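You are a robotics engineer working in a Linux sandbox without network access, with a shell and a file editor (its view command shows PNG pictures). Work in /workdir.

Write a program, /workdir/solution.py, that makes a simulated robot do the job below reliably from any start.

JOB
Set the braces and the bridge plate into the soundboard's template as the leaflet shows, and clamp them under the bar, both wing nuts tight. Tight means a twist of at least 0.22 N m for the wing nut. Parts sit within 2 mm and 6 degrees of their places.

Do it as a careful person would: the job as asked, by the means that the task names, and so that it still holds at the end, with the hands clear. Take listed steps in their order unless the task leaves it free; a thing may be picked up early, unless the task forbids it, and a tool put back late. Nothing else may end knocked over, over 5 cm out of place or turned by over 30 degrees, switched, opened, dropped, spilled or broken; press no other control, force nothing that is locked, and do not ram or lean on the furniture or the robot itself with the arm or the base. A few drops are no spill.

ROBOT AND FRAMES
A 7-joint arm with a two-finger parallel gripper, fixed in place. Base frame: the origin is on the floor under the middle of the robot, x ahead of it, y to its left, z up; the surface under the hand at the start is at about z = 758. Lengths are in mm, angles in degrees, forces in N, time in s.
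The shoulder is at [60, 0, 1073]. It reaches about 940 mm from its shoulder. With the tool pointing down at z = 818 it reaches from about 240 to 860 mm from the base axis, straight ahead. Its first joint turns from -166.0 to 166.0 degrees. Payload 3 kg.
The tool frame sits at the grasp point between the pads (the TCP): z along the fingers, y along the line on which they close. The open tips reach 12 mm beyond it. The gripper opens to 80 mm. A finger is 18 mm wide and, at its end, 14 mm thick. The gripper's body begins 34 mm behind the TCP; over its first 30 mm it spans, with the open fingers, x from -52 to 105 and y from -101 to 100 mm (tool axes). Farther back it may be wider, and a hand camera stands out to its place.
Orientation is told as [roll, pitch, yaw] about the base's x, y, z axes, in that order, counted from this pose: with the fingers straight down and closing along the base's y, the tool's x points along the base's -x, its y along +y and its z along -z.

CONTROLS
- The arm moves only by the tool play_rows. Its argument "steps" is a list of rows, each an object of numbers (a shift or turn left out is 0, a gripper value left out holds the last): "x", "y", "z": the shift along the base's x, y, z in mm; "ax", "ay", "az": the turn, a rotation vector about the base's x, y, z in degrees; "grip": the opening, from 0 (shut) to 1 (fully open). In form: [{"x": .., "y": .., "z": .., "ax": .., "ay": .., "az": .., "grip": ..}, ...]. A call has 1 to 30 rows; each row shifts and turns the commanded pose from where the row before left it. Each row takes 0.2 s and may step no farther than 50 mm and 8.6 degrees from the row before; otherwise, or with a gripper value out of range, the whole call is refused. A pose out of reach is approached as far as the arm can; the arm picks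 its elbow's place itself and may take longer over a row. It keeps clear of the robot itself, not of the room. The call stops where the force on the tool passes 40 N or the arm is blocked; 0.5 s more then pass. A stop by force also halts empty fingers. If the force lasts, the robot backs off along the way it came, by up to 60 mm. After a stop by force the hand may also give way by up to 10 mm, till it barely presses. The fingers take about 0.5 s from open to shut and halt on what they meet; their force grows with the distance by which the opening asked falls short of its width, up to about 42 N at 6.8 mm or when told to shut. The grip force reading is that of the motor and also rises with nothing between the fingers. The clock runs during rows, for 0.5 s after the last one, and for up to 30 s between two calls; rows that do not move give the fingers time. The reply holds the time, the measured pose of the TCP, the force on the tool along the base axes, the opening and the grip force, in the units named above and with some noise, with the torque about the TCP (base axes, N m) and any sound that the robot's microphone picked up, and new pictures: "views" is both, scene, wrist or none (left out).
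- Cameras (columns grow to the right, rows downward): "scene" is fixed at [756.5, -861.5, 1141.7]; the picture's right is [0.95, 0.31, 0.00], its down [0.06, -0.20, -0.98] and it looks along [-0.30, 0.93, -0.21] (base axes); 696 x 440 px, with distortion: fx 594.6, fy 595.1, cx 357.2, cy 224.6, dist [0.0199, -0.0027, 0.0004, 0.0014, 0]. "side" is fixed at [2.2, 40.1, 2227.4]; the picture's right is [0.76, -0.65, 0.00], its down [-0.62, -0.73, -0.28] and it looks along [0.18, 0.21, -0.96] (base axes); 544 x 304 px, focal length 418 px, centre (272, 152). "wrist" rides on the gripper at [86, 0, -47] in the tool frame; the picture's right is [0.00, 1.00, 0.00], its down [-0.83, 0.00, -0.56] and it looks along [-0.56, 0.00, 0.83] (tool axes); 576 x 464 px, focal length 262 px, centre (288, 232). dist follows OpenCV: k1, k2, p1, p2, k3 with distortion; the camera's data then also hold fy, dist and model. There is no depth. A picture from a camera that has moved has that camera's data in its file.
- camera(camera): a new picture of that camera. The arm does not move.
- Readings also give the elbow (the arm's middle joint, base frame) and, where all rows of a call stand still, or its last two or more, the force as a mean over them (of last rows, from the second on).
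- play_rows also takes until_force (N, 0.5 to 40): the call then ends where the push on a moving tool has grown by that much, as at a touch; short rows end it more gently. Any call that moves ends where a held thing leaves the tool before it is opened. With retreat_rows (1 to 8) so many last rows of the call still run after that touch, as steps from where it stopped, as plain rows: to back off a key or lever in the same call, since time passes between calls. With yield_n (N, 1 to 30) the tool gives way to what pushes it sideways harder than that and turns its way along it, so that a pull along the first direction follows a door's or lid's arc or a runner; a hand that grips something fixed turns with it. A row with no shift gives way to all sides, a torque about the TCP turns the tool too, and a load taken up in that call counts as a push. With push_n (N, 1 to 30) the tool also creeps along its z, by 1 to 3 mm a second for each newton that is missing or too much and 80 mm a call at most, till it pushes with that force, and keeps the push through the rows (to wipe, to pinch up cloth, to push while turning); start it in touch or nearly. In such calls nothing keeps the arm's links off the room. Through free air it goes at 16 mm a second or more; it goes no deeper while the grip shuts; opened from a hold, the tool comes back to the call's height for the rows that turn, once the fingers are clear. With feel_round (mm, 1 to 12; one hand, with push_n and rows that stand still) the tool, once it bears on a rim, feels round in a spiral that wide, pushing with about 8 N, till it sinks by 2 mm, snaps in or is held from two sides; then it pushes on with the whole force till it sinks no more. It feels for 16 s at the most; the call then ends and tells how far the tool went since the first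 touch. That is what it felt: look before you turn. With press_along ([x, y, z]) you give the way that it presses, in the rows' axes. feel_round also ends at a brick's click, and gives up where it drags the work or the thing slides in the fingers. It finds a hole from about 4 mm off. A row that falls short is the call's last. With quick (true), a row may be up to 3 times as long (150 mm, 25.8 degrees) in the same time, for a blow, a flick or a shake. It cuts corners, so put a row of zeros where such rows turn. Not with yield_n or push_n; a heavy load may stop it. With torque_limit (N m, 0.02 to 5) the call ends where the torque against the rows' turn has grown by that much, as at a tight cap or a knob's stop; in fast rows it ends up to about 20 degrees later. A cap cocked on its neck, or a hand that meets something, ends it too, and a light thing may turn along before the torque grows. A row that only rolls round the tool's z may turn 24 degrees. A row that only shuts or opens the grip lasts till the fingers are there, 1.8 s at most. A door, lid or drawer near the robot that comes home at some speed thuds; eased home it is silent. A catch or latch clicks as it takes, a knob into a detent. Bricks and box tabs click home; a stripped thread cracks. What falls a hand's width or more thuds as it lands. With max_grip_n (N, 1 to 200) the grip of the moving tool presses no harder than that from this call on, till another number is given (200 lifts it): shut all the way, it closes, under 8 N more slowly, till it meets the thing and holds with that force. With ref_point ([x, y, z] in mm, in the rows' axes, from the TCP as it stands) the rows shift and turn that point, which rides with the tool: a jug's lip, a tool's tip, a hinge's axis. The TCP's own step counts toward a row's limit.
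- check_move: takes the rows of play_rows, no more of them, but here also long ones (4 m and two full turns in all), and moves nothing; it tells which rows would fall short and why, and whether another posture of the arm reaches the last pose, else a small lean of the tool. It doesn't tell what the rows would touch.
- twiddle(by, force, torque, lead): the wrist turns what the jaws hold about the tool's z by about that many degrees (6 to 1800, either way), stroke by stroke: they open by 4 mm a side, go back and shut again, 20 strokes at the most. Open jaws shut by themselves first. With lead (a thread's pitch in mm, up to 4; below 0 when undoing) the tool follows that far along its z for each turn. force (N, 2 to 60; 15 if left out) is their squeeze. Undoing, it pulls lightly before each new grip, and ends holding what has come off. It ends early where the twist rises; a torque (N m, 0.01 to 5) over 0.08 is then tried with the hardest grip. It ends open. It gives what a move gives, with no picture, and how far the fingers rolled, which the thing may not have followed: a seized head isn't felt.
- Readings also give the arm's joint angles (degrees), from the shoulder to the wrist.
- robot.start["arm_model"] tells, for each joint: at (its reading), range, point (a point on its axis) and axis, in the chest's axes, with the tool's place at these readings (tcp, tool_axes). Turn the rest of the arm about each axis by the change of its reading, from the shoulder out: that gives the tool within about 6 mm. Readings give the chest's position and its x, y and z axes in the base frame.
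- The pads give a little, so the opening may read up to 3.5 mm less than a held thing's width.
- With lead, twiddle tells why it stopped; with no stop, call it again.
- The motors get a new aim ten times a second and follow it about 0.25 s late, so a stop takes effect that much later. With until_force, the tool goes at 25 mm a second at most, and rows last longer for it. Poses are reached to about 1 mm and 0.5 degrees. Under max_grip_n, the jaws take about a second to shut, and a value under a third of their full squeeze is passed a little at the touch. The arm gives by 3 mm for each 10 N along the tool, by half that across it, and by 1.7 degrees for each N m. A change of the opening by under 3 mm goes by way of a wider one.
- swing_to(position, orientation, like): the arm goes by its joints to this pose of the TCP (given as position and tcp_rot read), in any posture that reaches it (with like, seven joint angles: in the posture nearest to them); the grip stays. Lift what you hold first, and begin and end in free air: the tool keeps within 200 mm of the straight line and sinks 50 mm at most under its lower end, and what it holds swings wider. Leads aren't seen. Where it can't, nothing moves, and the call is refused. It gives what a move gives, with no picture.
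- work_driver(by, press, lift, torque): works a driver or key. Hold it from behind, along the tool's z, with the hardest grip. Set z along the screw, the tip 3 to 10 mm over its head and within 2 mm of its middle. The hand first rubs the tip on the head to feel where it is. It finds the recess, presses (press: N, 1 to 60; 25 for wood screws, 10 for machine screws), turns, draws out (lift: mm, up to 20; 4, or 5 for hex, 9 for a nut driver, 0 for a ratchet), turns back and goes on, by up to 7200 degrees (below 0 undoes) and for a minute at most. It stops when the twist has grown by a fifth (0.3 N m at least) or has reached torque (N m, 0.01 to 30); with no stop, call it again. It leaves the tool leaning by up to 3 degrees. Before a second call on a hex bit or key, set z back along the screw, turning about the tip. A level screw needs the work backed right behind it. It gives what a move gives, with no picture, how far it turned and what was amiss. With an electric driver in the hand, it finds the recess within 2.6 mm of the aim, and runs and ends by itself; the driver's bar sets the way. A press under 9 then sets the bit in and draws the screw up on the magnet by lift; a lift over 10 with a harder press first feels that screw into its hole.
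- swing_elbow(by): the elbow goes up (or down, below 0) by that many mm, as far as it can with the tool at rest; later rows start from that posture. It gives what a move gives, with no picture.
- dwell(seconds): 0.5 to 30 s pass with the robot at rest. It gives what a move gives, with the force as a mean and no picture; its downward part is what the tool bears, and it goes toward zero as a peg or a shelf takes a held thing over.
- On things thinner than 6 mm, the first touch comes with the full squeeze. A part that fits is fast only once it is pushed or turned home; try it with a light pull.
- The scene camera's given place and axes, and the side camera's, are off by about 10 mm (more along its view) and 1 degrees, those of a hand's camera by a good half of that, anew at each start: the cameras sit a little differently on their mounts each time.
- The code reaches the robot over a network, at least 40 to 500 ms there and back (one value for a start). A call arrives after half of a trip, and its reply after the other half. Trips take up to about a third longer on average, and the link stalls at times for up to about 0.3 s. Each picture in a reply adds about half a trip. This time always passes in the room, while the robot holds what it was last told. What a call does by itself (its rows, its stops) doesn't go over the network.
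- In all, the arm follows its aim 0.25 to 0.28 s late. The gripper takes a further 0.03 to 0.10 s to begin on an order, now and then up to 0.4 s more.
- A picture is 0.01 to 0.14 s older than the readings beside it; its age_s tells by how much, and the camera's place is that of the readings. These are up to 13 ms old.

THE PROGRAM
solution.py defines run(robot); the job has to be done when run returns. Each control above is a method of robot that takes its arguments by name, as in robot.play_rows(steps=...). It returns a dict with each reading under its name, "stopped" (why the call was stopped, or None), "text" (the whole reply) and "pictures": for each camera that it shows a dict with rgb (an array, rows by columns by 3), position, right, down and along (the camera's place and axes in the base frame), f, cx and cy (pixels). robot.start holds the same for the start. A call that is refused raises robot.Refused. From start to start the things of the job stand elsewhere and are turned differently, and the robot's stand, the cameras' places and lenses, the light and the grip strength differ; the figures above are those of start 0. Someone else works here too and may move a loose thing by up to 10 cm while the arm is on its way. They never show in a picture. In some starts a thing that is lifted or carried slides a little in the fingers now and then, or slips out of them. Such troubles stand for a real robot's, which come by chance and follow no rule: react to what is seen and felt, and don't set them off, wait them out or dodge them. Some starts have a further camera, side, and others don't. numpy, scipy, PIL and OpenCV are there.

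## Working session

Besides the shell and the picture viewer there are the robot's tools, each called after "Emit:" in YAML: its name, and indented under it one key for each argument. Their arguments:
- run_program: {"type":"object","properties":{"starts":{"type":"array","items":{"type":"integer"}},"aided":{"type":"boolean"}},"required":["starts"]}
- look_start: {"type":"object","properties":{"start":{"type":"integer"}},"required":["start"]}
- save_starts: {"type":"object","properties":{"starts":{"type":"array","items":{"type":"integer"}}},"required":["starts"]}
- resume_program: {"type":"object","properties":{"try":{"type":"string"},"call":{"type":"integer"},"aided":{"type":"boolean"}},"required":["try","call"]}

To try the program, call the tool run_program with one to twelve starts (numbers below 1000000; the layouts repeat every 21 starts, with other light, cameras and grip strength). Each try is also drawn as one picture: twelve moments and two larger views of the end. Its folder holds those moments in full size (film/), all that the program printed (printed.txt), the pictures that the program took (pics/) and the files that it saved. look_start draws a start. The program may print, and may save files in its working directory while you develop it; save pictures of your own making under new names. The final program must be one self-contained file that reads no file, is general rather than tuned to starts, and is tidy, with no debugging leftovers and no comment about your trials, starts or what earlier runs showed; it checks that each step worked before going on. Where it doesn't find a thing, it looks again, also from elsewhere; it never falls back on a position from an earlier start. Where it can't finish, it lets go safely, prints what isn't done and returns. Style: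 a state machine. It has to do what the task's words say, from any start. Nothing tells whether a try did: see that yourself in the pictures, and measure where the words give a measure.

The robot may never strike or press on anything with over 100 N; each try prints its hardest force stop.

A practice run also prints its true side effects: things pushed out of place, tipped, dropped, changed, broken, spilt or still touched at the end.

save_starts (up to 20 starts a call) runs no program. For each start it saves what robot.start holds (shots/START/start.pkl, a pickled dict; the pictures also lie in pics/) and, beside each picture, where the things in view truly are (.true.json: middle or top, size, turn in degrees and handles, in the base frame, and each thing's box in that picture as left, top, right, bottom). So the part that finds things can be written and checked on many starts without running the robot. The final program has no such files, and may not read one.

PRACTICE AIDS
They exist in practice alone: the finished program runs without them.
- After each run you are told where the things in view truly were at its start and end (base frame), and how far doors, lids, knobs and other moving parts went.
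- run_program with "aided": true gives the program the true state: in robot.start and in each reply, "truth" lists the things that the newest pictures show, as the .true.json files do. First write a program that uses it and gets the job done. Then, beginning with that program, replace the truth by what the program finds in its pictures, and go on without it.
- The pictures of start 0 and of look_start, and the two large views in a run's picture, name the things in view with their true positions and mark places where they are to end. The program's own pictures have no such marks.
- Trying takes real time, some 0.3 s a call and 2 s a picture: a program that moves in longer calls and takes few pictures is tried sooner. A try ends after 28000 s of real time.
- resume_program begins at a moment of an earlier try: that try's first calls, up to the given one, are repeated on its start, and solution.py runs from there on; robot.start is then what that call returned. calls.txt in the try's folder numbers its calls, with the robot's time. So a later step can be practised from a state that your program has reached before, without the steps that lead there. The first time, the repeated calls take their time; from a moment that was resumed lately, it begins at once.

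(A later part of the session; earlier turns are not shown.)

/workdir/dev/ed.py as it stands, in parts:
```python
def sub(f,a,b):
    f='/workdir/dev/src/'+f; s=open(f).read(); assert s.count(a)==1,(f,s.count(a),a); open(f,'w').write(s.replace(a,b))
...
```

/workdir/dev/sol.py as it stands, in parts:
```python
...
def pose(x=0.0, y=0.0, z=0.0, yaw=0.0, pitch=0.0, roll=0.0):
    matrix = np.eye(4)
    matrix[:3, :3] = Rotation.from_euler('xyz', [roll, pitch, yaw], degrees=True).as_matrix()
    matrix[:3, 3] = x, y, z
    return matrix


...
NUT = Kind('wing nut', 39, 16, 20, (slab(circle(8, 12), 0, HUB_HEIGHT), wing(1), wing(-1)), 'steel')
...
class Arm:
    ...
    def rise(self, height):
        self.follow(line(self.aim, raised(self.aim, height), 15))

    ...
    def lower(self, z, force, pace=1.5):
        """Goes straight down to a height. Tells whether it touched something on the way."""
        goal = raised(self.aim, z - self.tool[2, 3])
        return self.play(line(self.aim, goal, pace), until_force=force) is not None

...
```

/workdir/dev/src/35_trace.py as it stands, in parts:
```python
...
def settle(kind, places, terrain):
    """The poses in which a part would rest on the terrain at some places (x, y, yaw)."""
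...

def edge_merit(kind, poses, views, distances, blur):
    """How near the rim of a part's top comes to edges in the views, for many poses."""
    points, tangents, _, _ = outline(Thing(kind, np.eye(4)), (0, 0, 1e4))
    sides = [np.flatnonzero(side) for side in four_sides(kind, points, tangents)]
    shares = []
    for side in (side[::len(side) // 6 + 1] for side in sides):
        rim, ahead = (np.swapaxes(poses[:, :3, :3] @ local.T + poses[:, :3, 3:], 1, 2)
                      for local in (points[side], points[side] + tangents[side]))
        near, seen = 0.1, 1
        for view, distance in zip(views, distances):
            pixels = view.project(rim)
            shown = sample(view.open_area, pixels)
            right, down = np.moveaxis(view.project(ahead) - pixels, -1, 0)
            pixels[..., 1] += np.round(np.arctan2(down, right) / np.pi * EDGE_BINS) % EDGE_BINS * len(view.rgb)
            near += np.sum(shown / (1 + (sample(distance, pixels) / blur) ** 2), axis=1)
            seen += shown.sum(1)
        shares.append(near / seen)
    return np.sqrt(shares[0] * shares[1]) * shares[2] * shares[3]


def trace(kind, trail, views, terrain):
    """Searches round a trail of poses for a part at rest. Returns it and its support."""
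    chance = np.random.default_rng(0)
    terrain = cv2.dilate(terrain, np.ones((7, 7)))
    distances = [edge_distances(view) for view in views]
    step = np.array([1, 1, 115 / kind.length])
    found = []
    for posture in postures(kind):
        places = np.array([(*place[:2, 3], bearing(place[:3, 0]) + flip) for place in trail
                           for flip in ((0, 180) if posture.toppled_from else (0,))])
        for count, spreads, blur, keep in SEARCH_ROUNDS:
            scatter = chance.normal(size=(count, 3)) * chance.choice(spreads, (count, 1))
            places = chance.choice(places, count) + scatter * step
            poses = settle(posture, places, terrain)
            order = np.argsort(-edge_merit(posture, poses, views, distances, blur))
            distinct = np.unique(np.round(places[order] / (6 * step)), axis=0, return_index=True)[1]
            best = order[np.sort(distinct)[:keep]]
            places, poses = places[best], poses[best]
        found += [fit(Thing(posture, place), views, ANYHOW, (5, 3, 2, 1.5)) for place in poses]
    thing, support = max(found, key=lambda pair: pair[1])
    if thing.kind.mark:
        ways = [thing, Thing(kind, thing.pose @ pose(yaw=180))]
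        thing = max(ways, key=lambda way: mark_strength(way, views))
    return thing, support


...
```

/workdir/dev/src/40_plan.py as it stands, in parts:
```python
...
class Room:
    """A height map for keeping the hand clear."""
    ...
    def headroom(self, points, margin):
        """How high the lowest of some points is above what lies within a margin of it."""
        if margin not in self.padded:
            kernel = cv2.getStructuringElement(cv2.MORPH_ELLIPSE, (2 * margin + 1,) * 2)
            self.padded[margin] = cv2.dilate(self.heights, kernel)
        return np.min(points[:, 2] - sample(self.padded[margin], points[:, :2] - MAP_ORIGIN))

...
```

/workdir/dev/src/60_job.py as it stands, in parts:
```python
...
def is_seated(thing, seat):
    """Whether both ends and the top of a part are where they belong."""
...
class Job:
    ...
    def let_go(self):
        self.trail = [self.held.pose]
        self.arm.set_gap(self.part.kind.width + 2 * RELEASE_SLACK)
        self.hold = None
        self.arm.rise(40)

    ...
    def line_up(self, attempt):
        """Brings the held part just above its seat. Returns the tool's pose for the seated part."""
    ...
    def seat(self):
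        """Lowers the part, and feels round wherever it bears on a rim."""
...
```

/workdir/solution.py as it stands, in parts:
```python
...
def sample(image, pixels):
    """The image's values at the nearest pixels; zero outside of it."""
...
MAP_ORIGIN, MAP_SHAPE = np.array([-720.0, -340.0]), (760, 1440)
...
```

```bash
cd /workdir; cat dev/src/40_plan.py dev/src/50_arm.py
```

```text
# ---------------------------------------------------------------------------- planning

WORK_AREA = (620.0, 350.0)
CLUTTER_HEIGHT = 30.0
MAX_STRETCH = 708.0
MAX_WRIST_TURN = 140.0
RELEASE_SLACK = 2.5
OVERHANG = 3.0
# The gripper's body, the box on its one side, the camera on its other, and the wrist.
BODY_POINTS = np.concatenate([
    *(lattice((-x, x), (-y, y), (z, z), 8)
      for x, y, z in ((19, 96, -34), (23, 102, -43), (27, 102, -65), (32, 102, -100))),
    lattice((-53, -28), (-19, 19), (-84, -43), 9),
    *(lattice((x, x), (-19, 19), (z, z), 8) for x, z in (
        (40, -78), (55, -70), (68, -60), (78, -53), (88, -46), (98, -56), (108, -68), (92, -86))),
    *(at_height(circle(58, 12), z) for z in (-110, -180, -260))])


@cache
def finger_points(gap):
    """Points on the tips and the outer faces of the fingers."""
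    points = []
    for z, inner, outer, half in FINGER_LEVELS[:3]:
        points.append(lattice((-half, half), (gap / 2 + inner, gap / 2 + outer), (z, z), 2.5))
    points.append(lattice((-10, 10), (gap / 2 + 2, gap / 2 + 22), (-16, -16), 4))
    points = np.concatenate(points)
    return np.r_[points, points * (1, -1, 1)]


def within_reach(tool, shoulder):
    return (stretch(tool, shoulder) < MAX_STRETCH and norm((tool[:3, 3] - shoulder)[:2]) > 230
            and abs(wrist_turn(tool, shoulder)) < MAX_WRIST_TURN)


def strain(tool, shoulder):
    """A cost for poses near the limits of the arm."""
    return (max(stretch(tool, shoulder) - 660, 0) / 6 +
            max(abs(wrist_turn(tool, shoulder)) - 110, 0) / 10)


class Bench:
    """What is known to stand where."""

    def __init__(self, views):
        free = carve(views, 0)[0]
        wall, front = np.argmax(free.sum(0) > 60), np.argmax(free.sum(1) > 200)
        right, back = (WORK_AREA - MAP_ORIGIN).astype(int)
        leaflet = find_leaflet(free)
        self.surface = np.zeros(MAP_SHAPE, bool)
        self.surface[front + 3:, wall + 3:] = True
        stand = apply(leaflet, lattice((-212, 212), (0, 200), (0, 0), 500))
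        self.surface &= ~footprint([FIXTURE[0].corners, stand], 2)
        self.region = self.surface.copy()
        self.region[back:] = self.region[:, right:] = False
        self.fixed = np.zeros(MAP_SHAPE, np.float32)
        self.fixed[:, :wall] = 2000
        for depth in range(0, 140, 3):
            step = apply(leaflet, lattice((-214, 214), (depth, 200), (0, 0), 500))
            self.fixed[footprint([step])] = (depth + 3) / LEAFLET_SLOPE
        for solid in FIXTURE:
            self.fixed[footprint([solid.corners])] = solid.corners[:, 2].max()
        for polygon, height in ((TEMPLATE, TEMPLATE_TOP), (SOUND_HOLE, BOARD_TOP)):
            cv2.fillPoly(self.fixed, [np.round(polygon - MAP_ORIGIN).astype(np.int32)], height)
        self.loose, self.seated, self.rests = [], [], []
        self.clutter = np.zeros(MAP_SHAPE, bool)

    def update(self, views, wanted):
        """Replaces the loose things by those that the views show."""
        self.loose = find_things(views, wanted, self.region)
        for thing in self.loose:
            if thing.kind is PLATE and thing.pose[2, 3] > REST.height / 2:
                self.rests = [Thing(REST, raised(thing.pose, -REST.height))]
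        known = footprint([c for thing in self.loose + self.rests for c in thing.corners], 9)
        self.clutter = grown(grown(carve(views, 3)[1] & self.surface & ~known, -2), 3)

    def add(self, thing):
        self.loose.append(thing)
        self.clutter &= ~footprint(thing.corners, 16)

    def leads(self):
        """Trails for a part that is missing: through unknown things, and all over the board."""
        count, _, stats, centres = cv2.connectedComponentsWithStats(np.uint8(self.clutter & self.region))
        yaws = range(0, 180, 10)
        trails = [[pose(*centres[i] + MAP_ORIGIN, 0, yaw) for yaw in yaws]
                  for i in range(1, count) if stats[i, 4] > 150]
        return trails + [[pose(*point, yaw) for point in lattice((x, x + 100), (y, y + 120), (24, 24), 25)
                          for yaw in yaws] for x in (-230, -110, 10, 130) for y in (-130, 10)]

    def floor(self, thing):
        """The map of where a thing may be slid to."""
        level = self.surface if thing.pose[2, 3] < 5 else self.fixed == TEMPLATE_TOP
        return level | footprint(thing.corners, 4)

    def terrain(self, without=None):
        """The heights of all that is known."""
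        heights = self.fixed.copy()
        for thing in self.loose + self.seated + self.rests:
            for solid, corners in zip(thing.kind.solids, thing.corners) if thing is not without else ():
                cells = footprint([corners])
                places = at_height(np.argwhere(cells)[:, ::-1] + MAP_ORIGIN, 0)
                tops = [(apply(thing.pose, face[0]) - places) @ normal / normal[2] for face, normal
                        in zip(solid.faces, solid.normals @ thing.pose[:3, :3].T) if normal[2] > 0.5]
                heights[cells] = np.maximum(heights[cells], np.min(tops, axis=0))
        return heights

    def room(self, without=None):
        return Room(np.maximum(self.terrain(without), np.float32(CLUTTER_HEIGHT) * self.clutter))


class Room:
    """A height map for keeping the hand clear."""

    def __init__(self, heights):
        self.heights, self.padded = heights, {}

    def headroom(self, points, margin):
        """How high the lowest of some points is above what lies within a margin of it."""
        if margin not in self.padded:
            kernel = cv2.getStructuringElement(cv2.MORPH_ELLIPSE, (2 * margin + 1,) * 2)
            self.padded[margin] = cv2.dilate(self.heights, kernel)
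        return np.min(points[:, 2] - sample(self.padded[margin], points[:, :2] - MAP_ORIGIN))

    def admits(self, tool, fingers, margin):
        return (self.headroom(apply(tool, fingers), margin) > 0.3 and
                self.headroom(apply(tool, BODY_POINTS), margin + 2) > 2)


def wrist_turn(tool, shoulder):
    """How far the wrist is turned from the middle of its range."""
    return wrap(heading_and_lean(tool)[0] - bearing(tool[:3, 3] - shoulder) - 45)


def stretch(tool, shoulder):
    """The least distance from the shoulder to the wrist at which the arm holds this pose."""
    offset = tool[:3, 3] - 207 * tool[:3, 2] - shoulder
    along = offset @ tool[:3, 2]
    return float(np.hypot(along, np.sqrt(max(offset @ offset - along ** 2, 0)) - 88))


def drawn_in(tool, shoulder, room=None):
    """A pose for looking, moved toward the robot until it is within reach and clear."""
    for _ in range(30):
        if stretch(tool, shoulder) < MAX_STRETCH - 3 and (
                room is None or room.admits(tool, finger_points(FULL_GAP), 10)):
            break
        back = (shoulder - tool[:3, 3])[:2]
        tool = pose(*back / norm(back) * 10, 3) @ tool
    return tool


def line(start, goal, pace=45.0):
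    """A straight path with at most that many mm from pose to pose."""
    step = step_between(start, goal)
    count = int(max(norm(step[:3]) / pace, norm(step[3:]) / 8)) + 1
    return [stepped(start, step * k / count) for k in range(1, count + 1)]


def screw(start, axis, angle, sink, pace):
    """A clockwise turn about a vertical axis, with at most that many degrees from pose to pose."""
    count = int(np.ceil(abs(angle) / pace))
    return [pose(*axis, -sink * k / count, -angle * k / count) @ pose(*-axis) @ start
            for k in range(1, count + 1)]


def arc(start, goal, shoulder, inward=0.0, pace=45.0):
    """A path that swings round the shoulder and keeps the wrist within its range."""
    def polar(tool):
        offset = tool[:3, 3] - shoulder
        return np.r_[norm(offset[:2]), bearing(offset), offset[2], wrist_turn(tool, shoulder),
                     heading_and_lean(tool)[1]]

    def cartesian(share):
        radius, azimuth, z, turn, *lean = first + share * change
        radius -= inward * np.sin(np.pi * share)
        place = shoulder + apply(pose(z=z, yaw=azimuth), (radius, 0, 0))
        return stepped(hand_pose(*place, azimuth + turn + 45), np.r_[0, 0, 0, lean])

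    first, change = polar(start), polar(goal) - polar(start)
    change[1] = wrap(change[1])
    sweep = np.radians(change[1]) * max(first[0], first[0] + change[0])
    length = norm([abs(change[0]) + np.pi * inward, sweep, change[2]])
    turn = np.hypot(change[1] + change[3], norm(change[4:]))
    count = int(max(length, 6 * turn) / pace) + 1
    return [cartesian(k / count) for k in range(1, count + 1)]


def plan_route(start, goal, room, shoulder, points, pace):
    """The lowest clear way up, across and down for some points of the tool frame."""
    low, high = sorted((start[2, 3], goal[2, 3]))
    options = product((0, 12, 25, 40, 60, 90, 130, 180, 240), (0, 60, 130, 200))
    for lift, inward in sorted(options, key=lambda option: option[0] + option[1] / 2):
        ends = [raised(end, max(min(high, 80) + lift - end[2, 3], 0)) for end in (start, goal)]
        fine = arc(*ends, shoulder, inward, 12)
        margin = [min(10, 1 + min(k, len(fine) - 1 - k)) for k in range(len(fine))]
        if all(norm((tool[:3, 3] - shoulder)[:2]) > 220 and room.headroom(apply(tool, points), m) > 7
               for tool, m in zip(fine, margin)):
            return (line(start, ends[0], pace) + [ends[0]] + arc(*ends, shoulder, inward, pace) +
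                    [ends[1]] + line(ends[1], goal, pace))
    raise Trouble('no clear way is found')


def way_round_board(start, stud):
    """Places over the level bench by which a nut gets to a stud; a fall does least harm there."""
    side = np.sign(stud[0])
    if norm(start, np.inf) < 225 and abs(start[1]) < 142:
        return []
    front = [(x, -185) for x in side * np.array([-265, 0, 265]) if side * x > side * start[0]]
    return np.array([*front * bool(side * start[0] < 225 and (start[1] < 142 or side * start[0] < 0)),
                     (side * 265, 0)])


def last_stretch(trail, end):
    """The poses of a trail that led up to a pose on it. A fall is noticed about that late."""
    distances = np.array([norm(step_between(place, end)) for place in trail])
    return [place for place, distance in zip(trail[:distances.argmin()], distances) if distance < 110] + [end]


@dataclass
class Grasp:
    """The tool's pose in the part's frame, the opening to come with, and where the part goes."""
    hold: np.ndarray
    gap: float
    seat: np.ndarray
    cost: float


@cache
def holds(kind):
    """Ways to grip a part across its width, the best first, with their costs."""
    limit, tips, skews = kind.length / 2 - 12, (5.5, 10.5), (0,)
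    if kind is NUT:
        limit, tips, skews = 0, (2,), (0, -14, 14, -28, 28)
    elif kind is PLATE:
        limit, tips = 10, (2,)
    elif kind is CLAMP:
        limit = 45
    elif kind.toppled_from:
        limit, tips = kind.length / 2 - taper(kind.length) - 4, (2,)
    offsets = np.arange(-(limit // 5), limit // 5 + 1) * 5
    ways = []
    for x, tip, skew, way, pitch in product(offsets, tips, skews, (1, -1), range(-40, 41, 8)):
        slant = abs(np.sin(np.radians(pitch)))
        depth = min(kind.top(x - 5), kind.top(x + 5)) - tip - 0.5 * PAD_HALF_WIDTH * slant
        if depth < 2.8 or kind.mark and abs(x - NOTCH_X) < 12:
            continue
        cost = abs(x) * (0.3 if kind is CLAMP else 0.06) + abs(pitch) / 4 + abs(skew) / 7 + max(8 - depth, 0)
        tips_pose = hand_pose(x, 0, tip + PAD_HALF_WIDTH * slant, 90 - 90 * way + skew, pitch)
        ways.append((tips_pose @ pose(z=-TIP), cost))
    return sorted(ways, key=lambda pair: pair[1])


def plan_grasp(thing, seats, room, shoulder, limit=np.inf):
    """The best grasp under a cost that suits both where a part lies and one of its seats."""
    kind, stance, best = thing.kind, thing.stance, None
    margins = {5: 0, 3: 2, 2: 6, 1: 14}
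    closed = finger_points(kind.width + 2 * RELEASE_SLACK)
    opened = {margin: finger_points(kind.width + 2 * margin + 2) for margin in margins}
    for hold, cost in holds(kind):
        if cost >= limit:
            break
        lift = np.clip(0.5 - room.headroom(apply(stance @ hold, opened[1]), 1), 0, 2)
        hold, cost = raised(hold, lift), cost + 2 * lift
        tool = stance @ hold
        if not (room.admits(tool, opened[1], 1) and within_reach(tool, shoulder)):
            continue
        margin = next(m for m in margins if room.admits(tool, opened[m], m))
        for seat in seats:
            there = raised(seat @ hold, 2 if kind is PLATE else 0)
            spare = next((m for m in margins if room.admits(there, closed, m)), None)
            if spare and within_reach(there, shoulder):
                total = (cost + margins[margin] + margins[spare] / 2 +
                         strain(tool, shoulder) + strain(there, shoulder))
                if total < limit:
                    best, limit = Grasp(hold, kind.width + 2 * margin + 2, seat, total), total
    return best


def landing(kind, ledge):
    """The brace on its foot, as it comes down from a ledge."""
    return Thing(kind.toppled_from, ledge @ pose(0, -9, -BOARD_TOP))


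def ledges(kind, seats, room, shoulder):
    """Poses in which a toppled brace juts out over the board's edge, its foot outward.

    Let go there, it tips off and makes a quarter turn on its way down to the bench.
    """
    length, width = BOARD_SIZE
    ways = [pose(yaw=yaw) @ pose(x, -across / 2 - OVERHANG, BOARD_TOP)
            for yaw, (along, across) in zip(range(0, 360, 90), [(length, width), (width, length)] * 2)
            for x in np.linspace(15 - along / 2, along / 2 - 15, 7)]
    strip = lattice((-kind.length / 2 - 5, kind.length / 2 + 5), (-25, -4), (1 - BOARD_TOP,) * 2, 4)
    clear = [way for way in ways if room.headroom(apply(way, strip), 3) > 0 and
             room.headroom(Thing(kind, way).underside, 3) > -1]
    return [way for way in clear if plan_grasp(landing(kind, way), seats, room, shoulder, 12)] or clear


@dataclass
class Slide:
    """A way to slide a part: the fingers press on its top, or they rake it along from one side.

    It holds the tool's first pose and the directions to go in, both in the part's frame. A rake
    goes some way (the play) before the part has turned to it (by the skew) and moves along.
    """
    hold: np.ndarray
    gap: float
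    angles: tuple
    play: float = 0.0
    skew: float = 0.0
    may_topple: bool = False


@cache
def rakes(kind):
    """Ways to push on a part's flank with the sides of both fingers, the best first.

    A tall part tilts until it lies against fingers that lean over it.
    """
    gap = float(np.clip(kind.length - 46, 4, 70))
    ways = []
    for x, side, skew, way, lean in product(
            (0, -gap / 3, gap / 3), (90, -90), (0, -12, 12, -24, 24), (1, -1), range(0, 33, 8)):
        play = (6 + (gap / 2 + 14 + abs(x)) * abs(np.tan(np.radians(skew))) +
                (kind.height - 2) * np.tan(np.radians(lean)))
        tool = (pose(yaw=skew) @ pose(x, yaw=side) @
                hand_pose(1 - play - kind.width / 2, 0, 2.5, 90 - 90 * way, way * lean) @
                pose(way * PAD_HALF_WIDTH, 0, -TIP))
        topples = np.tan(np.radians(lean)) > 0.65 * kind.width / kind.height
        ways.append((abs(x) / 4 + lean + abs(skew), Slide(tool, gap, (side + skew,), play, skew, topples)))
    return [slide for _, slide in sorted(ways, key=lambda way: way[0])]


@cache
def presses(kind):
    """Ways to press on a part with the fingertips, the best first.

    A tall part tips over unless it goes mostly along its length.
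    """
    angles = tuple(angle for angle in np.arange(28) * 90 / 7
                   if kind is NUT or abs(np.sin(np.radians(angle))) <= 0.9 * kind.width / kind.height)
    if kind is NUT:
        return [Slide(hand_pose(0, 0, kind.height, heading, pitch) @ pose(z=-TIP), 22, angles)
                for pitch in (0, -8, 8) for heading in (90, -90)]
    flat = max(kind.length / 2 - taper(kind.length) - 10, 0)
    leans = [(0, 0), *((pitch, 0) for pitch in (-10, 10, -20, 20, -30, 30)),
             *((0, roll) for roll in (-8, 8, -16, 16))]
    ways = []
    for x, y, heading, (pitch, roll) in product({0, -flat, flat}, (0, -4, 4, -8, 8), range(0, 360, 30), leans):
        if not (y and (pitch or roll)):
            lowest = pose(8 * np.sign(pitch), 12 * np.sign(roll), -TIP)
            tool = hand_pose(x, y, kind.height, heading, pitch, roll) @ lowest
            ways.append((abs(x) / 20 + abs(y) / 2 + abs(pitch) / 2 + abs(roll), Slide(tool, 0, angles)))
    return [slide for _, slide in sorted(ways, key=lambda way: way[0])]


def plan_slide(thing, room, floor, shoulder, merit):
    """A short slide over the floor (a map) to a place that has some merit, or None.

    Returns the slide, the tool's shift and the part's new pose.
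    """
    def shift(angle, distance):
        return pose(*apply(pose(yaw=bearing(thing.pose[:3, 0]) + angle), (distance, 0, 0)))

    def admitted(slide, angle=0, distance=0):
        tools = (shift(angle, d) @ stance @ slide.hold for d in np.arange(distance, -10, -10).clip(0))
        return all(within_reach(tool, shoulder) and room.admits(tool, finger_points(slide.gap), 3)
                   for tool in tools)

    stance, every = thing.stance, rakes(thing.kind)
    safe = [slide for slide in every if not slide.may_topple]
    for slides in ([slide for slide in safe if not slide.skew], safe, presses(thing.kind), every):
        slides = [slide for slide in slides if admitted(slide)]
        ways = {(angle, slide.skew) for slide in slides for angle in slide.angles}
        for distance in range(15, 140, 10):
            found = []
            for angle, skew in sorted(ways):
                moved = Thing(thing.kind, shift(angle, distance) @ stance @ pose(yaw=skew))
                points = moved.underside
                if (room.headroom(points, min(distance // 10, 3)) < -4 or
                        not sample(floor, points[:, :2] - MAP_ORIGIN).all()):
                    ways.remove((angle, skew))
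                    continue
                slide = next((slide for slide in slides if angle in slide.angles and
                              admitted(slide, angle, distance + slide.play)), None)
                value = slide and merit(moved)
                if value:
                    found.append((value, slide, shift(angle, distance + slide.play), moved.pose))
            if found:
                return max(found, key=lambda way: way[0])[1:]
    return None


# ---------------------------------------------------------------------------- the arm

class Arm:
    """Moves the tool to poses in the board frame and takes pictures."""

    def __init__(self, robot):
        self.robot = robot
        self.reading = robot.start
        self.board, self.mount = np.eye(4), NOMINAL_MOUNT
        self.bias = np.zeros(6)
        self.first_view = self.view_of(robot.start)
        self.aim = self.tool
        model = robot.start['arm_model']
        self.shoulder_in_base = np.add(robot.start['chest position'], model['point'][0])

    def read_pose(self):
        return hand_pose(*self.reading['position'], *self.reading['tcp_rot'][::-1])

    @property
    def tool(self):
        """The measured pose of the tool, in agreement with the camera's poses."""
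        return inv(self.board) @ stepped(self.read_pose(), self.bias)

    @property
    def shoulder(self):
        return apply(inv(self.board), self.shoulder_in_base)

    @property
    def gap(self):
        return self.reading['finger_gap']

    @property
    def force(self):
        """The force on the tool in the board's axes."""
        return self.board[:3, :3].T @ self.reading.get('mean force', self.reading['contact_force'])

    def adopt(self, board, mount):
        self.aim = inv(board) @ self.board @ self.aim
        self.board, self.mount = board, mount

    def view_of(self, reply):
        view = View(reply['pictures']['wrist'], self.gap, self.board, self.mount)
        self.bias = step_between(self.read_pose(), view.tool_in_base)
        return view

    def look(self):
        """Lets the arm come to rest and takes a picture."""
        self.play([self.aim], views='wrist')
        return self.view_of(self.reading)

    def rows(self, path, gaps=None):
        rows = []
        for i, (start, end) in enumerate(zip([self.aim, *path], path)):
            step = step_between(self.board @ start, self.board @ end)
            rows.append(dict(zip(('x', 'y', 'z', 'ax', 'ay', 'az'), map(float, step))))
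            if gaps is not None and i < len(gaps) and gaps[i] is not None:
                rows[-1]['grip'] = float(np.clip(gaps[i] / FULL_GAP, 0, 1))
        return rows

    def play(self, path, gaps=None, **options):
        """Goes through poses, one in each row. Returns why it stopped early, or None."""
        rows = self.rows(path, gaps)
        for first in range(0, len(rows), 30):
            self.reading = self.robot.play_rows(steps=rows[first:first + 30], **options)
            stopped = self.reading['stopped']
            if stopped:
                self.aim = self.tool
                if 'left the tool' in stopped:
                    raise Trouble('the part has left the hand')
                return stopped
        self.aim = self.tool if 'push_n' in options else path[-1]
        return None

    def follow(self, path, gaps=None, **options):
        stopped = self.play(path, gaps, **options)
        if stopped:
            raise Trouble(f'the arm was stopped ({stopped})')

    def set_gap(self, gap):
        self.follow([self.aim], [gap])

    def rise(self, height):
        self.follow(line(self.aim, raised(self.aim, height), 15))

    def correct(self, goal, tolerance):
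        """Makes up for the error with which the free arm has come to rest at a goal."""
        for bound in tolerance * np.array([1, 2, 3]):
            error = step_between(self.tool, goal)
            if norm(error[:3]) < bound and norm(error[3:]) < bound / 2:
                return
            self.aim = self.tool
            if self.play([*line(self.aim, goal, 3), goal], until_force=5):
                return

    def lower(self, z, force, pace=1.5):
        """Goes straight down to a height. Tells whether it touched something on the way."""
        goal = raised(self.aim, z - self.tool[2, 3])
        return self.play(line(self.aim, goal, pace), until_force=force) is not None

    def press(self, path, force, **options):
        """Goes through poses while pushing straight down. Returns why it stopped early, or None."""
        return self.play(path, push_n=force, press_along=[0, 0, -1], **options)

    def twist(self):
        """The torque against a clockwise turn, as a mean of some readings."""
        torques = []
        for _ in range(3):
            self.follow([self.aim])
            torques.append(self.reading['torque'][2])
        return np.mean(torques)
```

```bash
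cd /workdir; cat dev/src/60_job.py; cat dev/tail_log.py dev/lg.sh dev/build.py
```

```text
# ---------------------------------------------------------------------------- the job

# Poses of the hand: x, y, z, heading, pitch.
CALIBRATION_POSES = [(0, -40, 250, 90, 15), (-30, -20, 170, 170, 10), (40, 0, 140, 90, 28),
                     (40, -70, 130, 90, -10), (100, -20, 170, 10, 10)]
SURVEY_POSES = [(250, -170, 250, 90, 12), (460, -170, 250, 80, 12), (450, 60, 250, 70, 12),
                (260, 70, 250, 80, 12), (-240, -150, 250, 90, 12), (-400, -150, 250, 105, 12),
                (-330, 40, 250, 110, 12)]
BOARD_POSES = [(-110, -50, 170, 90, 18), (0, 40, 170, 90, 18), (110, -50, 170, 90, 18),
               (0, -170, 170, 90, 12)]
SEARCH_SHIFTS = [(0, 0, 0, 0, 0), (50, 40, -40, -25, 5), (-50, 40, -40, 25, 5)]
PARKING_POSE = (0, -120, 260, 90, 0)
LOOKING_GAP = 70.0
TURNING_GAP = 50.0
NEAR_SEAT = (1.5, 1.5, 2, 2, 2, 1)
MAX_SETBACKS = 10
MAX_ROUNDS = 16
MAX_STROKES = 20
NUT_SEAT = BLOCK_TOP + CLAMP.height
TIGHT = 0.4


def seats_for(kind, seat):
    """The poses in which a part fits its seat."""
    yaws = range(0, 360, 30) if kind is NUT else (0,) if kind.mark or kind is PLATE else (0, 180)
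    return [seat @ pose(yaw=yaw) for yaw in yaws]


def is_seated(thing, seat):
    """Whether both ends and the top of a part are where they belong."""
    kind = thing.kind
    if kind is NUT or kind.toppled_from:
        return False
    points = [(-kind.length / 2, 0, 0), (kind.length / 2, 0, 0), (0, 0, kind.height)]
    errors = [apply(thing.pose, points) - apply(way, points) for way in seats_for(kind, seat)]
    return min(np.abs(error).max() for error in errors) < (3 if kind is CLAMP else 1.8)


def approach_height(kind):
    """How high above its seat a part is clear of what it has to go into."""
    return {BLUE: 23, CLAMP: STUD_TOP - BLOCK_TOP + 8}.get(kind, 10)


class Job:
    """A state machine. Each state is a method that does its work and returns the next state."""

    def __init__(self, robot):
        self.arm = Arm(robot)
        self.steps = [*SLOTS, (CLAMP, CLAMP_SEAT), *((NUT, pose(x, 0, STUD_TOP)) for x in STUD_X)]
        self.slack_nuts = []    # the nuts on the studs that have yet to be found tight
        self.bench = None
        self.views = []
        self.part = self.grasp = self.slide = None
        self.hold = None        # the tool's pose in the frame of the part that it holds
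        self.trail = []         # poses round which the part in work is to be looked for
        self.setbacks = self.rounds = self.surveys = 0

    def run(self):
        state = self.find_board
        while state:
            try:
                state = state()
            except (Trouble, self.arm.robot.Refused) as trouble:
                print(f'{state.__name__}: {trouble}')
                self.setbacks += 1
                if state == self.finish:
                    break
                state = self.recover if self.setbacks <= MAX_SETBACKS else self.finish
        undone = [kind.name for kind, _ in self.steps] + ['tightening a wing nut'] * len(self.slack_nuts)
        if undone:
            print('Not done:', ', '.join(undone))

    # ------------------------------------------------------------------------ helpers

    @property
    def held(self):
        return Thing(self.part.kind, self.arm.tool @ inv(self.hold))

    def travel(self, goal, gap=None):
        """Takes the hand to a pose, gently if it holds something."""
        arm = self.arm
        if self.bench is None:
            return arm.follow(arc(arm.aim, goal, arm.shoulder), [gap])
        points, pace = [BODY_POINTS, finger_points(round(arm.gap)), finger_points(gap or 0)], 45
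        if self.hold is not None:
            points.append(Thing(self.part.kind, inv(self.hold)).underside)
            pace = 20
        path = plan_route(arm.aim, goal, self.bench.room(), arm.shoulder, np.concatenate(points), pace)
        if self.hold is not None:
            self.trail += [tool @ inv(self.hold) for tool in path]
        arm.follow(path, [gap])

    def look_from(self, poses):
        views = []
        for tool in poses:
            self.travel(drawn_in(tool, self.arm.shoulder, self.bench and self.bench.room()), FULL_GAP)
            views.append(self.arm.look())
        return views

    def look_round(self, place, span, sides=(-55, 55)):
        """Views from above of a stretch of some length along a pose's x axis."""
        yaw = bearing(place[:3, 0])
        heading = min((yaw, yaw + 180), key=lambda heading: abs(
            wrist_turn(hand_pose(*place[:3, 3], heading), self.arm.shoulder)))
        return self.look_from([pose(*place[:3, 3], heading) @
                               hand_pose(15 - 0.2 * span + 40 * (side == 0), side, 60 + 0.3 * span, 0)
                               for side in sides])

    def hover(self, hold):
        """Comes above a way to touch the part, and makes sure that the part is still there."""
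        tool, room, fingers = self.part.stance @ hold, self.bench.room(), finger_points(LOOKING_GAP)
        height = next((h for h in (50, 65) if room.admits(raised(tool, h), fingers, 5)), 80)
        self.trail = [self.part.pose]
        self.travel(raised(tool, height), LOOKING_GAP)
        view = self.arm.look()
        slack = (0, 1, 0, 0, 0, 1) if self.part.kind is CLAMP else (1.5, 1.5, 0, 0, 0, 2)
        seen, support = fit(self.part, [view], slack, (6, 3, 1.5))
        if support < 0.15:
            raise Trouble(f'the {self.part.kind.name} is not where it was')
        self.part.pose = seen.pose
        self.surveys = 0
        return seen.stance @ hold

    def come_near(self, tool, gap):
        """Sets the opening, and comes down to just above all that lies round the fingers' goal."""
        arm = self.arm
        above = raised(tool, 6 - self.bench.room().headroom(apply(tool, finger_points(gap)), 8))
        arm.set_gap(gap)
        arm.follow([*line(arm.aim, above, 20), above])
        arm.correct(above, 0.7)

    def come_down(self, tool, gap):
        self.come_near(tool, gap)
        self.arm.lower(tool[2, 3], 5, 5)
        if self.arm.tool[2, 3] > tool[2, 3] + 3:
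            raise Trouble('something is in the way of the fingers')
        self.arm.correct(tool, 0.9)

    def check_grip(self):
        if not -3.6 < self.arm.gap - self.part.kind.width < 1.5:
            raise Trouble(f'the {self.part.kind.name} is not between the fingers')

    def let_go(self):
        self.trail = [self.held.pose]
        self.arm.set_gap(self.part.kind.width + 2 * RELEASE_SLACK)
        self.hold = None
        self.arm.rise(40)

    def step_done(self, thing):
        self.bench.seated.append(thing)
        self.steps.pop(0)
        self.trail = []
        self.setbacks = self.rounds = 0

    def candidates(self):
        """The loose things that the next step can use."""
        return [thing for thing in self.bench.loose if thing.kind in postures(self.steps[0][0])]

    def pick_up_trail(self, trail, views):
        """Looks for the next step's part round a trail. Tells whether it is found."""
        kind, seat = self.steps[0]
        thing, support = trace(kind, trail, views, self.bench.terrain())
        in_seat, its_support = fit(Thing(kind, seat), views, NEAR_SEAT, (7, 4, 2, 1.5))
        if its_support > support - 0.05 and in_seat.pose[2, 3] > seat[2, 3] - 2 and kind is not NUT:
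            thing, support = in_seat, its_support
        if support > 0.45:
            self.bench.add(thing)
        return support > 0.45

    # ------------------------------------------------------------------------ looking

    def find_board(self):
        arm = self.arm
        azimuth = bearing(arm.tool[:3, 3] - arm.shoulder)
        board = spot_board(arm.first_view) if not self.setbacks else None
        for radius, turn in product((420, 540), (0, 35, -35, 70, -70, 105, -105)):
            if board is not None:
                break
            place = arm.shoulder + apply(pose(yaw=azimuth + turn), (radius, 0, 0))
            self.travel(hand_pose(*place, azimuth + turn, 10))
            board = spot_board(arm.look())
        if board is None:
            raise Trouble('the template is not seen')
        arm.adopt(board, NOMINAL_MOUNT)
        return self.calibrate

    def calibrate(self):
        self.views = self.look_from([hand_pose(*numbers) for numbers in CALIBRATION_POSES])
        self.arm.adopt(*calibrate(self.views, self.arm.board))
        return self.survey

    def survey(self):
        """Looks over the whole bench, each time from other places."""
        shift = SEARCH_SHIFTS[self.surveys % len(SEARCH_SHIFTS)]
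        poses = SURVEY_POSES + (BOARD_POSES if self.bench else [])
        views = self.views + self.look_from([hand_pose(*np.add(numbers, shift)) for numbers in poses])
        self.views = []
        self.surveys += 1
        self.bench = self.bench or Bench(views)
        wanted = [kind for kind, _ in self.steps]
        self.bench.update(views, wanted)
        for trail in filter(None, [self.trail, *self.bench.leads()]):
            if len(self.candidates()) < wanted.count(wanted[0]):
                near = near_views(views, np.mean([place[:3, 3] for place in trail], axis=0))
                if len(near) > 1:
                    self.pick_up_trail(trail, near)
        return self.choose

    def search(self):
        """Looks closely for the part in work, which has moved without the hand holding it."""
        points = np.array([place[:3, 3] for place in self.trail])
        middle = pose(*points.mean(0)[:2], min(points[:, 2].min(), 30), bearing(self.trail[-1][:3, 0]))
        span = min(self.steps[0][0].length + norm(np.ptp(points[:, :2], axis=0)) + 30, 330)
        views = self.look_round(middle, span, (-70, 0, 70))
        self.bench.loose = [thing for thing in self.bench.loose if thing is not self.part]
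        return self.choose if self.pick_up_trail(self.trail, views) else self.survey

    def choose(self):
        """Picks the part for the next step, and the way to get hold of it."""
        self.rounds += 1
        if self.rounds > MAX_ROUNDS or not self.steps + self.slack_nuts:
            return self.finish
        if self.slack_nuts:
            return self.run_nut_down
        kind, seat = self.steps[0]
        seats, shoulder = seats_for(kind, seat), self.arm.shoulder
        rooms = {thing: self.bench.room(thing) for thing in self.candidates()}
        if not rooms:
            print(f'The {kind.name} is not found.')
            return self.survey if self.surveys < len(SEARCH_SHIFTS) else self.finish
        for thing in rooms:
            if is_seated(thing, seat):
                self.bench.loose.remove(thing)
                self.step_done(Thing(kind, seat))
                return self.inspect if self.steps[0][0] is CLAMP else self.choose
        goals = {thing: ledges(thing.kind, seats, room, shoulder) if thing.kind.toppled_from else seats
                 for thing, room in rooms.items()}
        grasps = {thing: plan_grasp(thing, goals[thing], room, shoulder) for thing, room in rooms.items()}
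        self.part = min(grasps, key=lambda thing: (
            thing.pose[2, 3] < 5, grasps[thing].cost if grasps[thing] else np.inf))
        self.grasp = grasps[self.part]
        if self.grasp and self.grasp.cost < 17:
            return self.take

        def ease(moved):
            grasp = plan_grasp(moved, goals[self.part], room, shoulder, 12)
            return grasp and 13 - grasp.cost

        def nearness(moved):
            gain = norm(self.part.pose[:2, 3] - shoulder[:2]) - norm(moved.pose[:2, 3] - shoulder[:2])
            return gain > 45 and gain

        room, floor = rooms[self.part], self.bench.floor(self.part)
        self.slide = plan_slide(self.part, room, floor, shoulder, ease)
        if not self.slide and self.grasp:
            return self.take
        self.slide = self.slide or plan_slide(self.part, room, floor, shoulder, nearness)
        if not self.slide:
            raise Trouble(f'the hand has no room at the {kind.name}')
        return self.slide_clear

    def inspect(self):
        """Before the bar goes on: any part that has left its slot is to be set again."""
        views = self.look_from([hand_pose(*numbers) for numbers in BOARD_POSES])
        for thing in self.bench.seated[::-1]:
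            seen, support = fit(thing, views_of(thing, views), NEAR_SEAT)
            if support < 0.4 or not is_seated(seen, thing.pose):
                self.bench.seated.remove(thing)
                self.steps.insert(0, (thing.kind, thing.pose))
                self.trail = [thing.pose]
        return self.search if self.trail else self.choose

    # ------------------------------------------------------------------------ handling

    def slide_clear(self):
        """Slides a part that the fingers cannot get round into the open."""
        arm, part = self.arm, self.part
        slide, shift, goal = self.slide
        tool = self.hover(slide.hold)
        self.trail += line(part.pose, goal, 5)
        if slide.play:
            self.come_down(tool, slide.gap)
            start = arm.aim
            arm.play(line(start, shift @ start, 5), until_force=8)
            arm.follow(line(arm.aim, start, 3)[:1])
        else:
            self.come_near(tool, slide.gap)
            if not arm.lower(tool[2, 3] - 4, 2) or arm.tool[2, 3] > tool[2, 3] + 3:
                raise Trouble(f'the top of the {part.kind.name} is not felt')
            arm.press([arm.aim] * 4 + line(arm.aim, shift @ arm.aim, 4), 4)
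        arm.rise(30)
        return self.search

    def take(self):
        arm, part, grasp = self.arm, self.part, self.grasp
        self.come_down(self.hover(grasp.hold), grasp.gap)
        arm.set_gap(0)
        self.check_grip()
        offset = step_between(grasp.hold, inv(part.stance) @ arm.tool)
        self.hold = pose(offset[0], 0, offset[2]) @ grasp.hold
        self.bench.loose.remove(part)
        arm.rise(12)
        self.check_grip()
        return self.carry

    def carry(self):
        kind = self.part.kind
        if kind is NUT:
            stud = self.steps[0][1][:3, 3]
            turn = self.stroke_end(stud) + 180 - heading_and_lean(self.hold)[0]
            self.grasp.seat = pose(*stud, turn)
            for place in way_round_board(self.held.pose[:2, 3], stud):
                turn = bearing(place - self.arm.shoulder[:2]) + 45 - heading_and_lean(self.hold)[0]
                self.travel(pose(*place, 22, turn) @ self.hold)
        self.travel(raised(self.grasp.seat @ self.hold, approach_height(kind)))
        return self.start_nut if kind is NUT else self.stand_up if kind.toppled_from else self.seat

    def line_up(self, attempt):
        """Brings the held part just above its seat. Returns the tool's pose for the seated part."""
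        arm, height = self.arm, approach_height(self.part.kind)
        if attempt:
            arm.rise(self.grasp.seat[2, 3] + height - self.held.pose[2, 3])
        self.check_grip()
        goal = self.grasp.seat @ self.hold
        above = raised(goal, height - 3)
        arm.follow([*line(arm.aim, above, 10), above])
        arm.correct(above, 0.5)
        return goal

    def stand_up(self):
        """Lets a toppled brace tip off the board's edge onto its foot."""
        self.arm.lower(self.line_up(0)[2, 3] - 3, 3)
        self.let_go()
        self.trail = [landing(self.part.kind, self.grasp.seat).pose]
        return self.search

    def seat(self):
        """Lowers the part, and feels round wherever it bears on a rim."""
        arm = self.arm
        for attempt in range(3):
            goal = self.line_up(attempt)
            tips = apply(goal, finger_points(self.part.kind.width))
            home = goal[2, 3] + max(TEMPLATE_TOP - tips[:, 2].min(), 0)
            for _ in range(4):
                arm.lower(home - 3, 3)
                before = arm.tool[2, 3]
                if before > home + 1:
                    arm.press([arm.aim] * 2, 8, feel_round=4 if self.part.kind is CLAMP else 3)
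                if norm((arm.tool - goal)[:2, 3]) > 5:
                    break
                if arm.tool[2, 3] < home + 1 + 0.5 * attempt:
                    return self.check_seated
                if arm.tool[2, 3] > before - 1.5:
                    break
        raise Trouble(f'the {self.part.kind.name} does not go into its place')

    def check_seated(self):
        self.let_go()
        self.part = Thing(self.part.kind, self.grasp.seat)
        self.bench.loose.append(self.part)
        views = self.look_round(self.part.pose, min(self.part.kind.length, 230))
        seen, support = fit(self.part, views, NEAR_SEAT, (7, 4, 2, 1.5))
        return self.choose if support > 0.45 and is_seated(seen, self.part.pose) else self.search

    # ------------------------------------------------------------------------ the nuts

    def stroke_end(self, stud):
        """The heading at which a clockwise stroke of the wrist ends."""
        return bearing(stud - self.arm.shoulder) - 45

    def start_nut(self):
        """Sets the nut on its stud and turns it under a light push until the thread takes it."""
        arm, axis = self.arm, self.grasp.seat[:2, 3]
        for attempt in range(3):
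            goal = self.line_up(attempt)
            arm.lower(goal[2, 3] - 7, 3)
            if attempt:
                arm.press([arm.aim] * 2, 5, feel_round=2)
            arm.press(screw(arm.aim, axis, 180, 0, 8), 4)
            if arm.tool[2, 3] < goal[2, 3] - 3.5:
                nut = Thing(NUT, pose(*axis, self.held.pose[2, 3], bearing(self.held.pose[:3, 0])))
                arm.set_gap(TURNING_GAP)
                self.hold = None
                self.step_done(nut)
                self.slack_nuts = [thing for thing in self.bench.seated[::-1] if thing.kind is NUT]
                return self.run_nut_down
            arm.rise(approach_height(NUT))
            arm.follow(screw(arm.aim, axis, -180, 0, 8))
        raise Trouble('the wing nut does not go onto its stud')

    def run_nut_down(self):
        """Half a turn at a time, with the fingers on the hub, until the nut is tight."""
        arm, nut = self.arm, self.slack_nuts[0]
        axis, last = nut.pose[:2, 3], self.stroke_end(nut.pose[:3, 3])

        def tool_at(turn):
            return hand_pose(*axis, NUT_SEAT + TIP + 4, last + turn)

        def turn_left():
            return (heading_and_lean(arm.aim)[0] - last + 60) % 360 - 60

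        if norm(arm.tool[:2, 3] - axis) > 15 or arm.tool[2, 3] > STUD_TOP + 30:
            self.travel(raised(tool_at(90), 40), TURNING_GAP)
            arm.lower(tool_at(90)[2, 3], 5, 5)
        arm.follow(line(arm.aim, tool_at(turn_left()), 5))
        arm.correct(tool_at(turn_left()), 0.5)
        for _ in range(MAX_STROKES):
            turn = (bearing(nut.pose[:3, 0]) - last - 30) % 180 + 30
            arm.follow(screw(arm.aim, axis, turn_left() - turn, arm.aim[2, 3] - tool_at(0)[2, 3], 22.5))
            arm.play([arm.aim], [0])
            if arm.gap < NUT.width - 4:
                self.bench.seated.remove(nut)
                self.slack_nuts = []
                self.steps.insert(0, (NUT, pose(*axis, STUD_TOP)))
                self.trail = [nut.pose]
                raise Trouble('the wing nut has come off its stud')
            pace = 22.5 if nut.pose[2, 3] > NUT_SEAT + 2.5 else 9
            tight = (arm.play(screw(arm.aim, axis, turn, turn * THREAD_PITCH / 360, pace), torque_limit=0.2)
                     and self.tighten(axis, turn_left() + 15))
            z = nut.pose[2, 3] - (turn - turn_left()) * THREAD_PITCH / 360
            nut.pose = pose(*axis, max(z, NUT_SEAT), last + turn_left())
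            arm.set_gap(TURNING_GAP)
            if tight and z < NUT_SEAT + 4:
                arm.rise(45)
                self.slack_nuts.pop(0)
                return self.choose
            if tight:
                break
        raise Trouble('the wing nut does not get tight on the bar')

    def tighten(self, axis, angle):
        """Turns on in small steps, by an angle at most. Tells whether the nut is tight."""
        arm = self.arm
        for tool in screw(arm.aim, axis, max(angle, 3), 0, 3):
            if arm.reading['torque'][2] > TIGHT - 0.05 and arm.twist() > TIGHT:
                return True
            arm.follow([tool])
        return False

    # ------------------------------------------------------------------------ trouble and end

    def clear_hand(self):
        """Sets what the hand holds down where it came from, and lifts the empty hand."""
        arm = self.arm
        if self.hold is not None and arm.gap > self.part.kind.width - 3.6:
            back = self.part.stance @ self.hold
            self.travel(raised(back, 15))
            arm.lower(back[2, 3] - 4, 3)
            self.let_go()
        elif self.hold is not None:
            self.trail = last_stretch(self.trail, self.held.pose)
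        elif arm.gap > 1:
            arm.set_gap(arm.gap + 2 * RELEASE_SLACK)
        self.hold = None
        arm.rise(max(130 - arm.tool[2, 3], 0) if self.bench else 0)

    def recover(self):
        had_part = self.hold is not None
        self.clear_hand()
        if self.bench is None:
            self.arm.adopt(np.eye(4), NOMINAL_MOUNT)
            return self.find_board
        return self.run_nut_down if self.slack_nuts else self.search if had_part else self.survey

    def finish(self):
        try:
            self.clear_hand()
        except Trouble:
            self.arm.lower(TIP, 3, 5)
            self.arm.set_gap(self.arm.gap + 2 * RELEASE_SLACK)
            self.hold = None
        if self.bench:
            self.travel(hand_pose(*PARKING_POSE), FULL_GAP)


def run(robot):
    Job(robot).run()

import pickle,time,sys,inspect
np.set_printoptions(precision=2,suppress=True,linewidth=250)
_LOG=open('log.txt','w'); _FITS=[]; _SHOTS=[]; _J={}
def _log(*a): print(*a,file=_LOG,flush=True)
def _who():
    return '/'.join(f.function for f in inspect.stack(0)[2:7][::-1] if f.function not in('run','_play','_fit','follow','<module>','_state','<listcomp>'))
_fit0=fit
def _fit(thing,views,slack,*a,**k):
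    out=_fit0(thing,views,slack,*a,**k); who=_who()
    if 'find_' not in who and 'trace' not in who:
        _log('   fit',who,thing.kind.name[:12],step_between(np.eye(4),inv(thing.pose)@out[0].pose),round(out[1],2),'pics',[v.index for v in views])
        _FITS.append((who,thing.kind.name+'~'*bool(thing.kind.toppled_from),thing.pose.copy(),out[0].pose.copy(),out[1],[v.index for v in views]))
    return out
fit=_fit
_trace0=trace
def trace(kind,trail,views,terrain):
    th,s=_trace0(kind,trail,views,terrain); j=_J['job']
    _log('   trace',kind.name[:12],'from',trail[0][:3,3],'to',trail[-1][:3,3],round(bearing(trail[-1][:3,0])),'->',th.pose[:3,3],Rotation.from_matrix(th.pose[:3,:3]).as_euler('xyz',degrees=True),'LYING'*bool(th.kind.toppled_from),round(s,2),'pics',[v.index for v in views])
    _FITS.append(('trace',kind.name+'~'*bool(th.kind.toppled_from),trail[-1],th.pose.copy(),s,[v.index for v in views],trail,[(x.kind.name,x.pose.copy()) for x in j.bench.loose+j.bench.seated]))
    return th,s
_view0=Arm.view_of
def _view(self,reply):
    v=_view0(self,reply); v.index=len(_SHOTS)
    shot=dict(reply['pictures']['wrist']); shot['rgb']=cv2.imencode('.png',np.ascontiguousarray(shot['rgb']))[1]
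    _SHOTS.append((shot,self.gap,_J.get('state'))); return v
Arm.view_of=_view
_play0=Arm.play
def _play(self,path,gaps=None,**o):
    try: st=_play0(self,path,gaps,**o)
    except Exception as e:
        _log('   EXC',_who(),e,'at',self.tool[:3,3],'gap',self.gap,'t',self.reading['clock'],self.reading['stopped']); raise
    if st or (set(o)-{'views'}):
        j=_J['job']; ref=j.grasp.seat@j.hold if j.hold is not None and j.grasp and _J['state'] in('seat','start_nut') else path[-1]
        _log('   play',_who(),{k:v for k,v in o.items()},(st or '').split(';')[0].replace('the force on the tool changed by as much as was asked','TOUCH')[8:90],step_between(ref,self.tool),'F',self.force,'T',self.reading['torque'],'gap',self.gap)
    if 'sound' in self.reading['text']: _log('   SOUND',[l for l in self.reading['text'].split('\n') if 'sound' in l])
    return st
Arm.play=_play
def _wrap_state(name):
    f=getattr(Job,name)
    def _state(self):
        _J['state']=name; _J['job']=self; t=time.process_time()
        _log(name,self.steps[0][0].name if self.steps else '','t',self.arm.reading['clock'],'pic',len(_SHOTS))
        try: nxt=f(self)
        except Exception as e: _log('  TROUBLE',e); raise
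        finally:
            pickle.dump(dict(shots=_SHOTS,fits=_FITS,board=self.arm.board,mount=self.arm.mount,shoulder=self.arm.shoulder),open('log.pkl','wb'))
        if name=='survey':
            _log('   loose',[(x.kind.name[:6],*np.round(x.pose[:3,3]).astype(int).tolist(),round(bearing(x.pose[:3,0]))) for x in self.bench.loose],'cpu',round(time.process_time()-t))
            _FITS.append(('bench',[(x.kind.name,x.pose.copy()) for x in self.bench.loose],[(x.kind.name,x.pose.copy()) for x in self.bench.seated],[k.name for k,_ in self.steps],len(_SHOTS)))
        if name=='choose' and nxt in(self.take,self.slide_clear):
            g=self.grasp; _log('   part',self.part.pose[:3,3],round(bearing(self.part.pose[:3,0])),'grasp',g and (g.hold[:3,3],round(heading_and_lean(g.hold)[0]),heading_and_lean(g.hold)[1][:2],g.gap,round(g.cost,1)),'slide',nxt==self.slide_clear and (self.slide[0].play,self.slide[0].skew,heading_and_lean(self.slide[0].hold)[1][:2],self.slide[1][:2,3]),'cpu',round(time.process_time()-t))
        return nxt
    _state.__name__=name; setattr(Job,name,_state)
for _n in ('find_board calibrate survey choose slide_clear take carry seat check_seated start_nut run_nut_down recover finish inspect stand_up search set_aside').split():
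    if hasattr(Job,_n): _wrap_state(_n)
#!/bin/bash
# compact log: lg.sh RUNPREFIX
grep -v -E "^(choose|carry|check_seated)|correct|take/lower|loose|torque_limit': 0.2}  " $(ls -d /workdir/runs/$1* | head -1)/log.txt | sed -e "s/{'until_force': \([0-9]\)}//; s/[a-z_]*\/line_up\/regard_held\/fit_held/line/; s/take\/regard_held\/fit_held/lift/; s/ T \[.*gap/ gap/; s/np.float64//; s/array//g; s/it sank and bears again, or is held from two sides/SANK/; s/{'push_n': 8, 'feel_round': [0-9]}/feel/; s/slide False cpu [0-9]*//; s/  */ /g" | cut -c1-170
import glob,sys
src=''.join(open(f).read() for f in sorted(glob.glob('/workdir/dev/src/*.py')))
open('/workdir/dev/sol.py','w').write(src)
for t in sys.argv[1:]: src+='\n'+open(f'/workdir/dev/tail_{t}.py').read()
open('/workdir/solution.py','w').write(src)
```

```bash
cd /workdir; cp -r dev/src dev/src_ctx6; cat > /tmp/e.py <<'EOF'
import sys
sys.path.insert(0,'dev')
from ed import *
sub('35_trace.py','''    chance = np.random.default_rng(0)
    terrain = cv2.dilate(terrain, np.ones((7, 7)))
''','''    chance = np.random.default_rng(0)
    ground = Room(cv2.erode(terrain, np.ones((7, 7))))
    terrain = cv2.dilate(terrain, np.ones((7, 7)))
''')
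sub('35_trace.py','''    thing, support = max(found, key=lambda pair: pair[1])
''','''    found = [(thing, support * (ground.headroom(thing.underside, 0) > -6)) for thing, support in found]
    thing, support = max(found, key=lambda pair: pair[1])
''')
sub('60_job.py','''        if its_support > support - 0.05 and in_seat.pose[2, 3] > seat[2, 3] - 2 and kind is not NUT:
''','''        if its_support > support - 0.05 and is_seated(in_seat, seat):
''')
sub('40_plan.py','OVERHANG = 3.0','OVERHANG = 1.5')
sub('60_job.py','''        self.arm.lower(self.line_up(0)[2, 3] - 3, 3)
        self.let_go()
''','''        self.arm.lower(self.line_up(0)[2, 3] - 3, 3)
        self.arm.rise(1)
        self.let_go()
''')
sub('60_job.py','''        if self.grasp and self.grasp.cost < 17:
''','''        if self.grasp and self.grasp.cost < max(17 - 3 * self.setbacks, 12):
''')
EOF
cat dev/ed.py; python3 /tmp/e.py; python3 dev/build.py log
```

```text
def sub(f,a,b):
    f='/workdir/dev/src/'+f; s=open(f).read(); assert s.count(a)==1,(f,s.count(a),a); open(f,'w').write(s.replace(a,b))
def between(f,a,z,b):
    """replace from the start of a up to (not including) z"""
    f='/workdir/dev/src/'+f; s=open(f).read(); i=s.index(a); j=s.index(z,i+1) if z else len(s); open(f,'w').write(s[:i]+b+s[j:])
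```

```bash
cd /workdir; cat > /tmp/e.py <<'EOF'
import sys
sys.path.insert(0,'dev')
from ed import *
sub('35_trace.py','''    ground = Room(cv2.erode(terrain, np.ones((7, 7))))
    terrain = cv2.dilate(terrain, np.ones((7, 7)))
''','''    ground = cv2.dilate(terrain, np.ones((7, 7)))
''')
sub('35_trace.py','''            poses = settle(posture, places, terrain)
''','''            poses = settle(posture, places, ground)
''')
sub('35_trace.py','''    found = [(thing, support * (ground.headroom(thing.underside, 0) > -6)) for thing, support in found]
''','''    found = [(thing, support * (not is_sunk(thing, terrain))) for thing, support in found]
''')
sub('35_trace.py','''def edge_merit(''','''def is_sunk(thing, terrain):
    """Whether a thing would be deeper in the terrain than a slot allows."""
    points = thing.underside
    return np.median(sample(terrain, points[:, :2] - MAP_ORIGIN) - points[:, 2]) > 5.5


def edge_merit(''')
EOF
python3 /tmp/e.py; python3 dev/build.py log; python3 -c "import ast;ast.parse(open('solution.py').read())"
```

```text
(no output)
```

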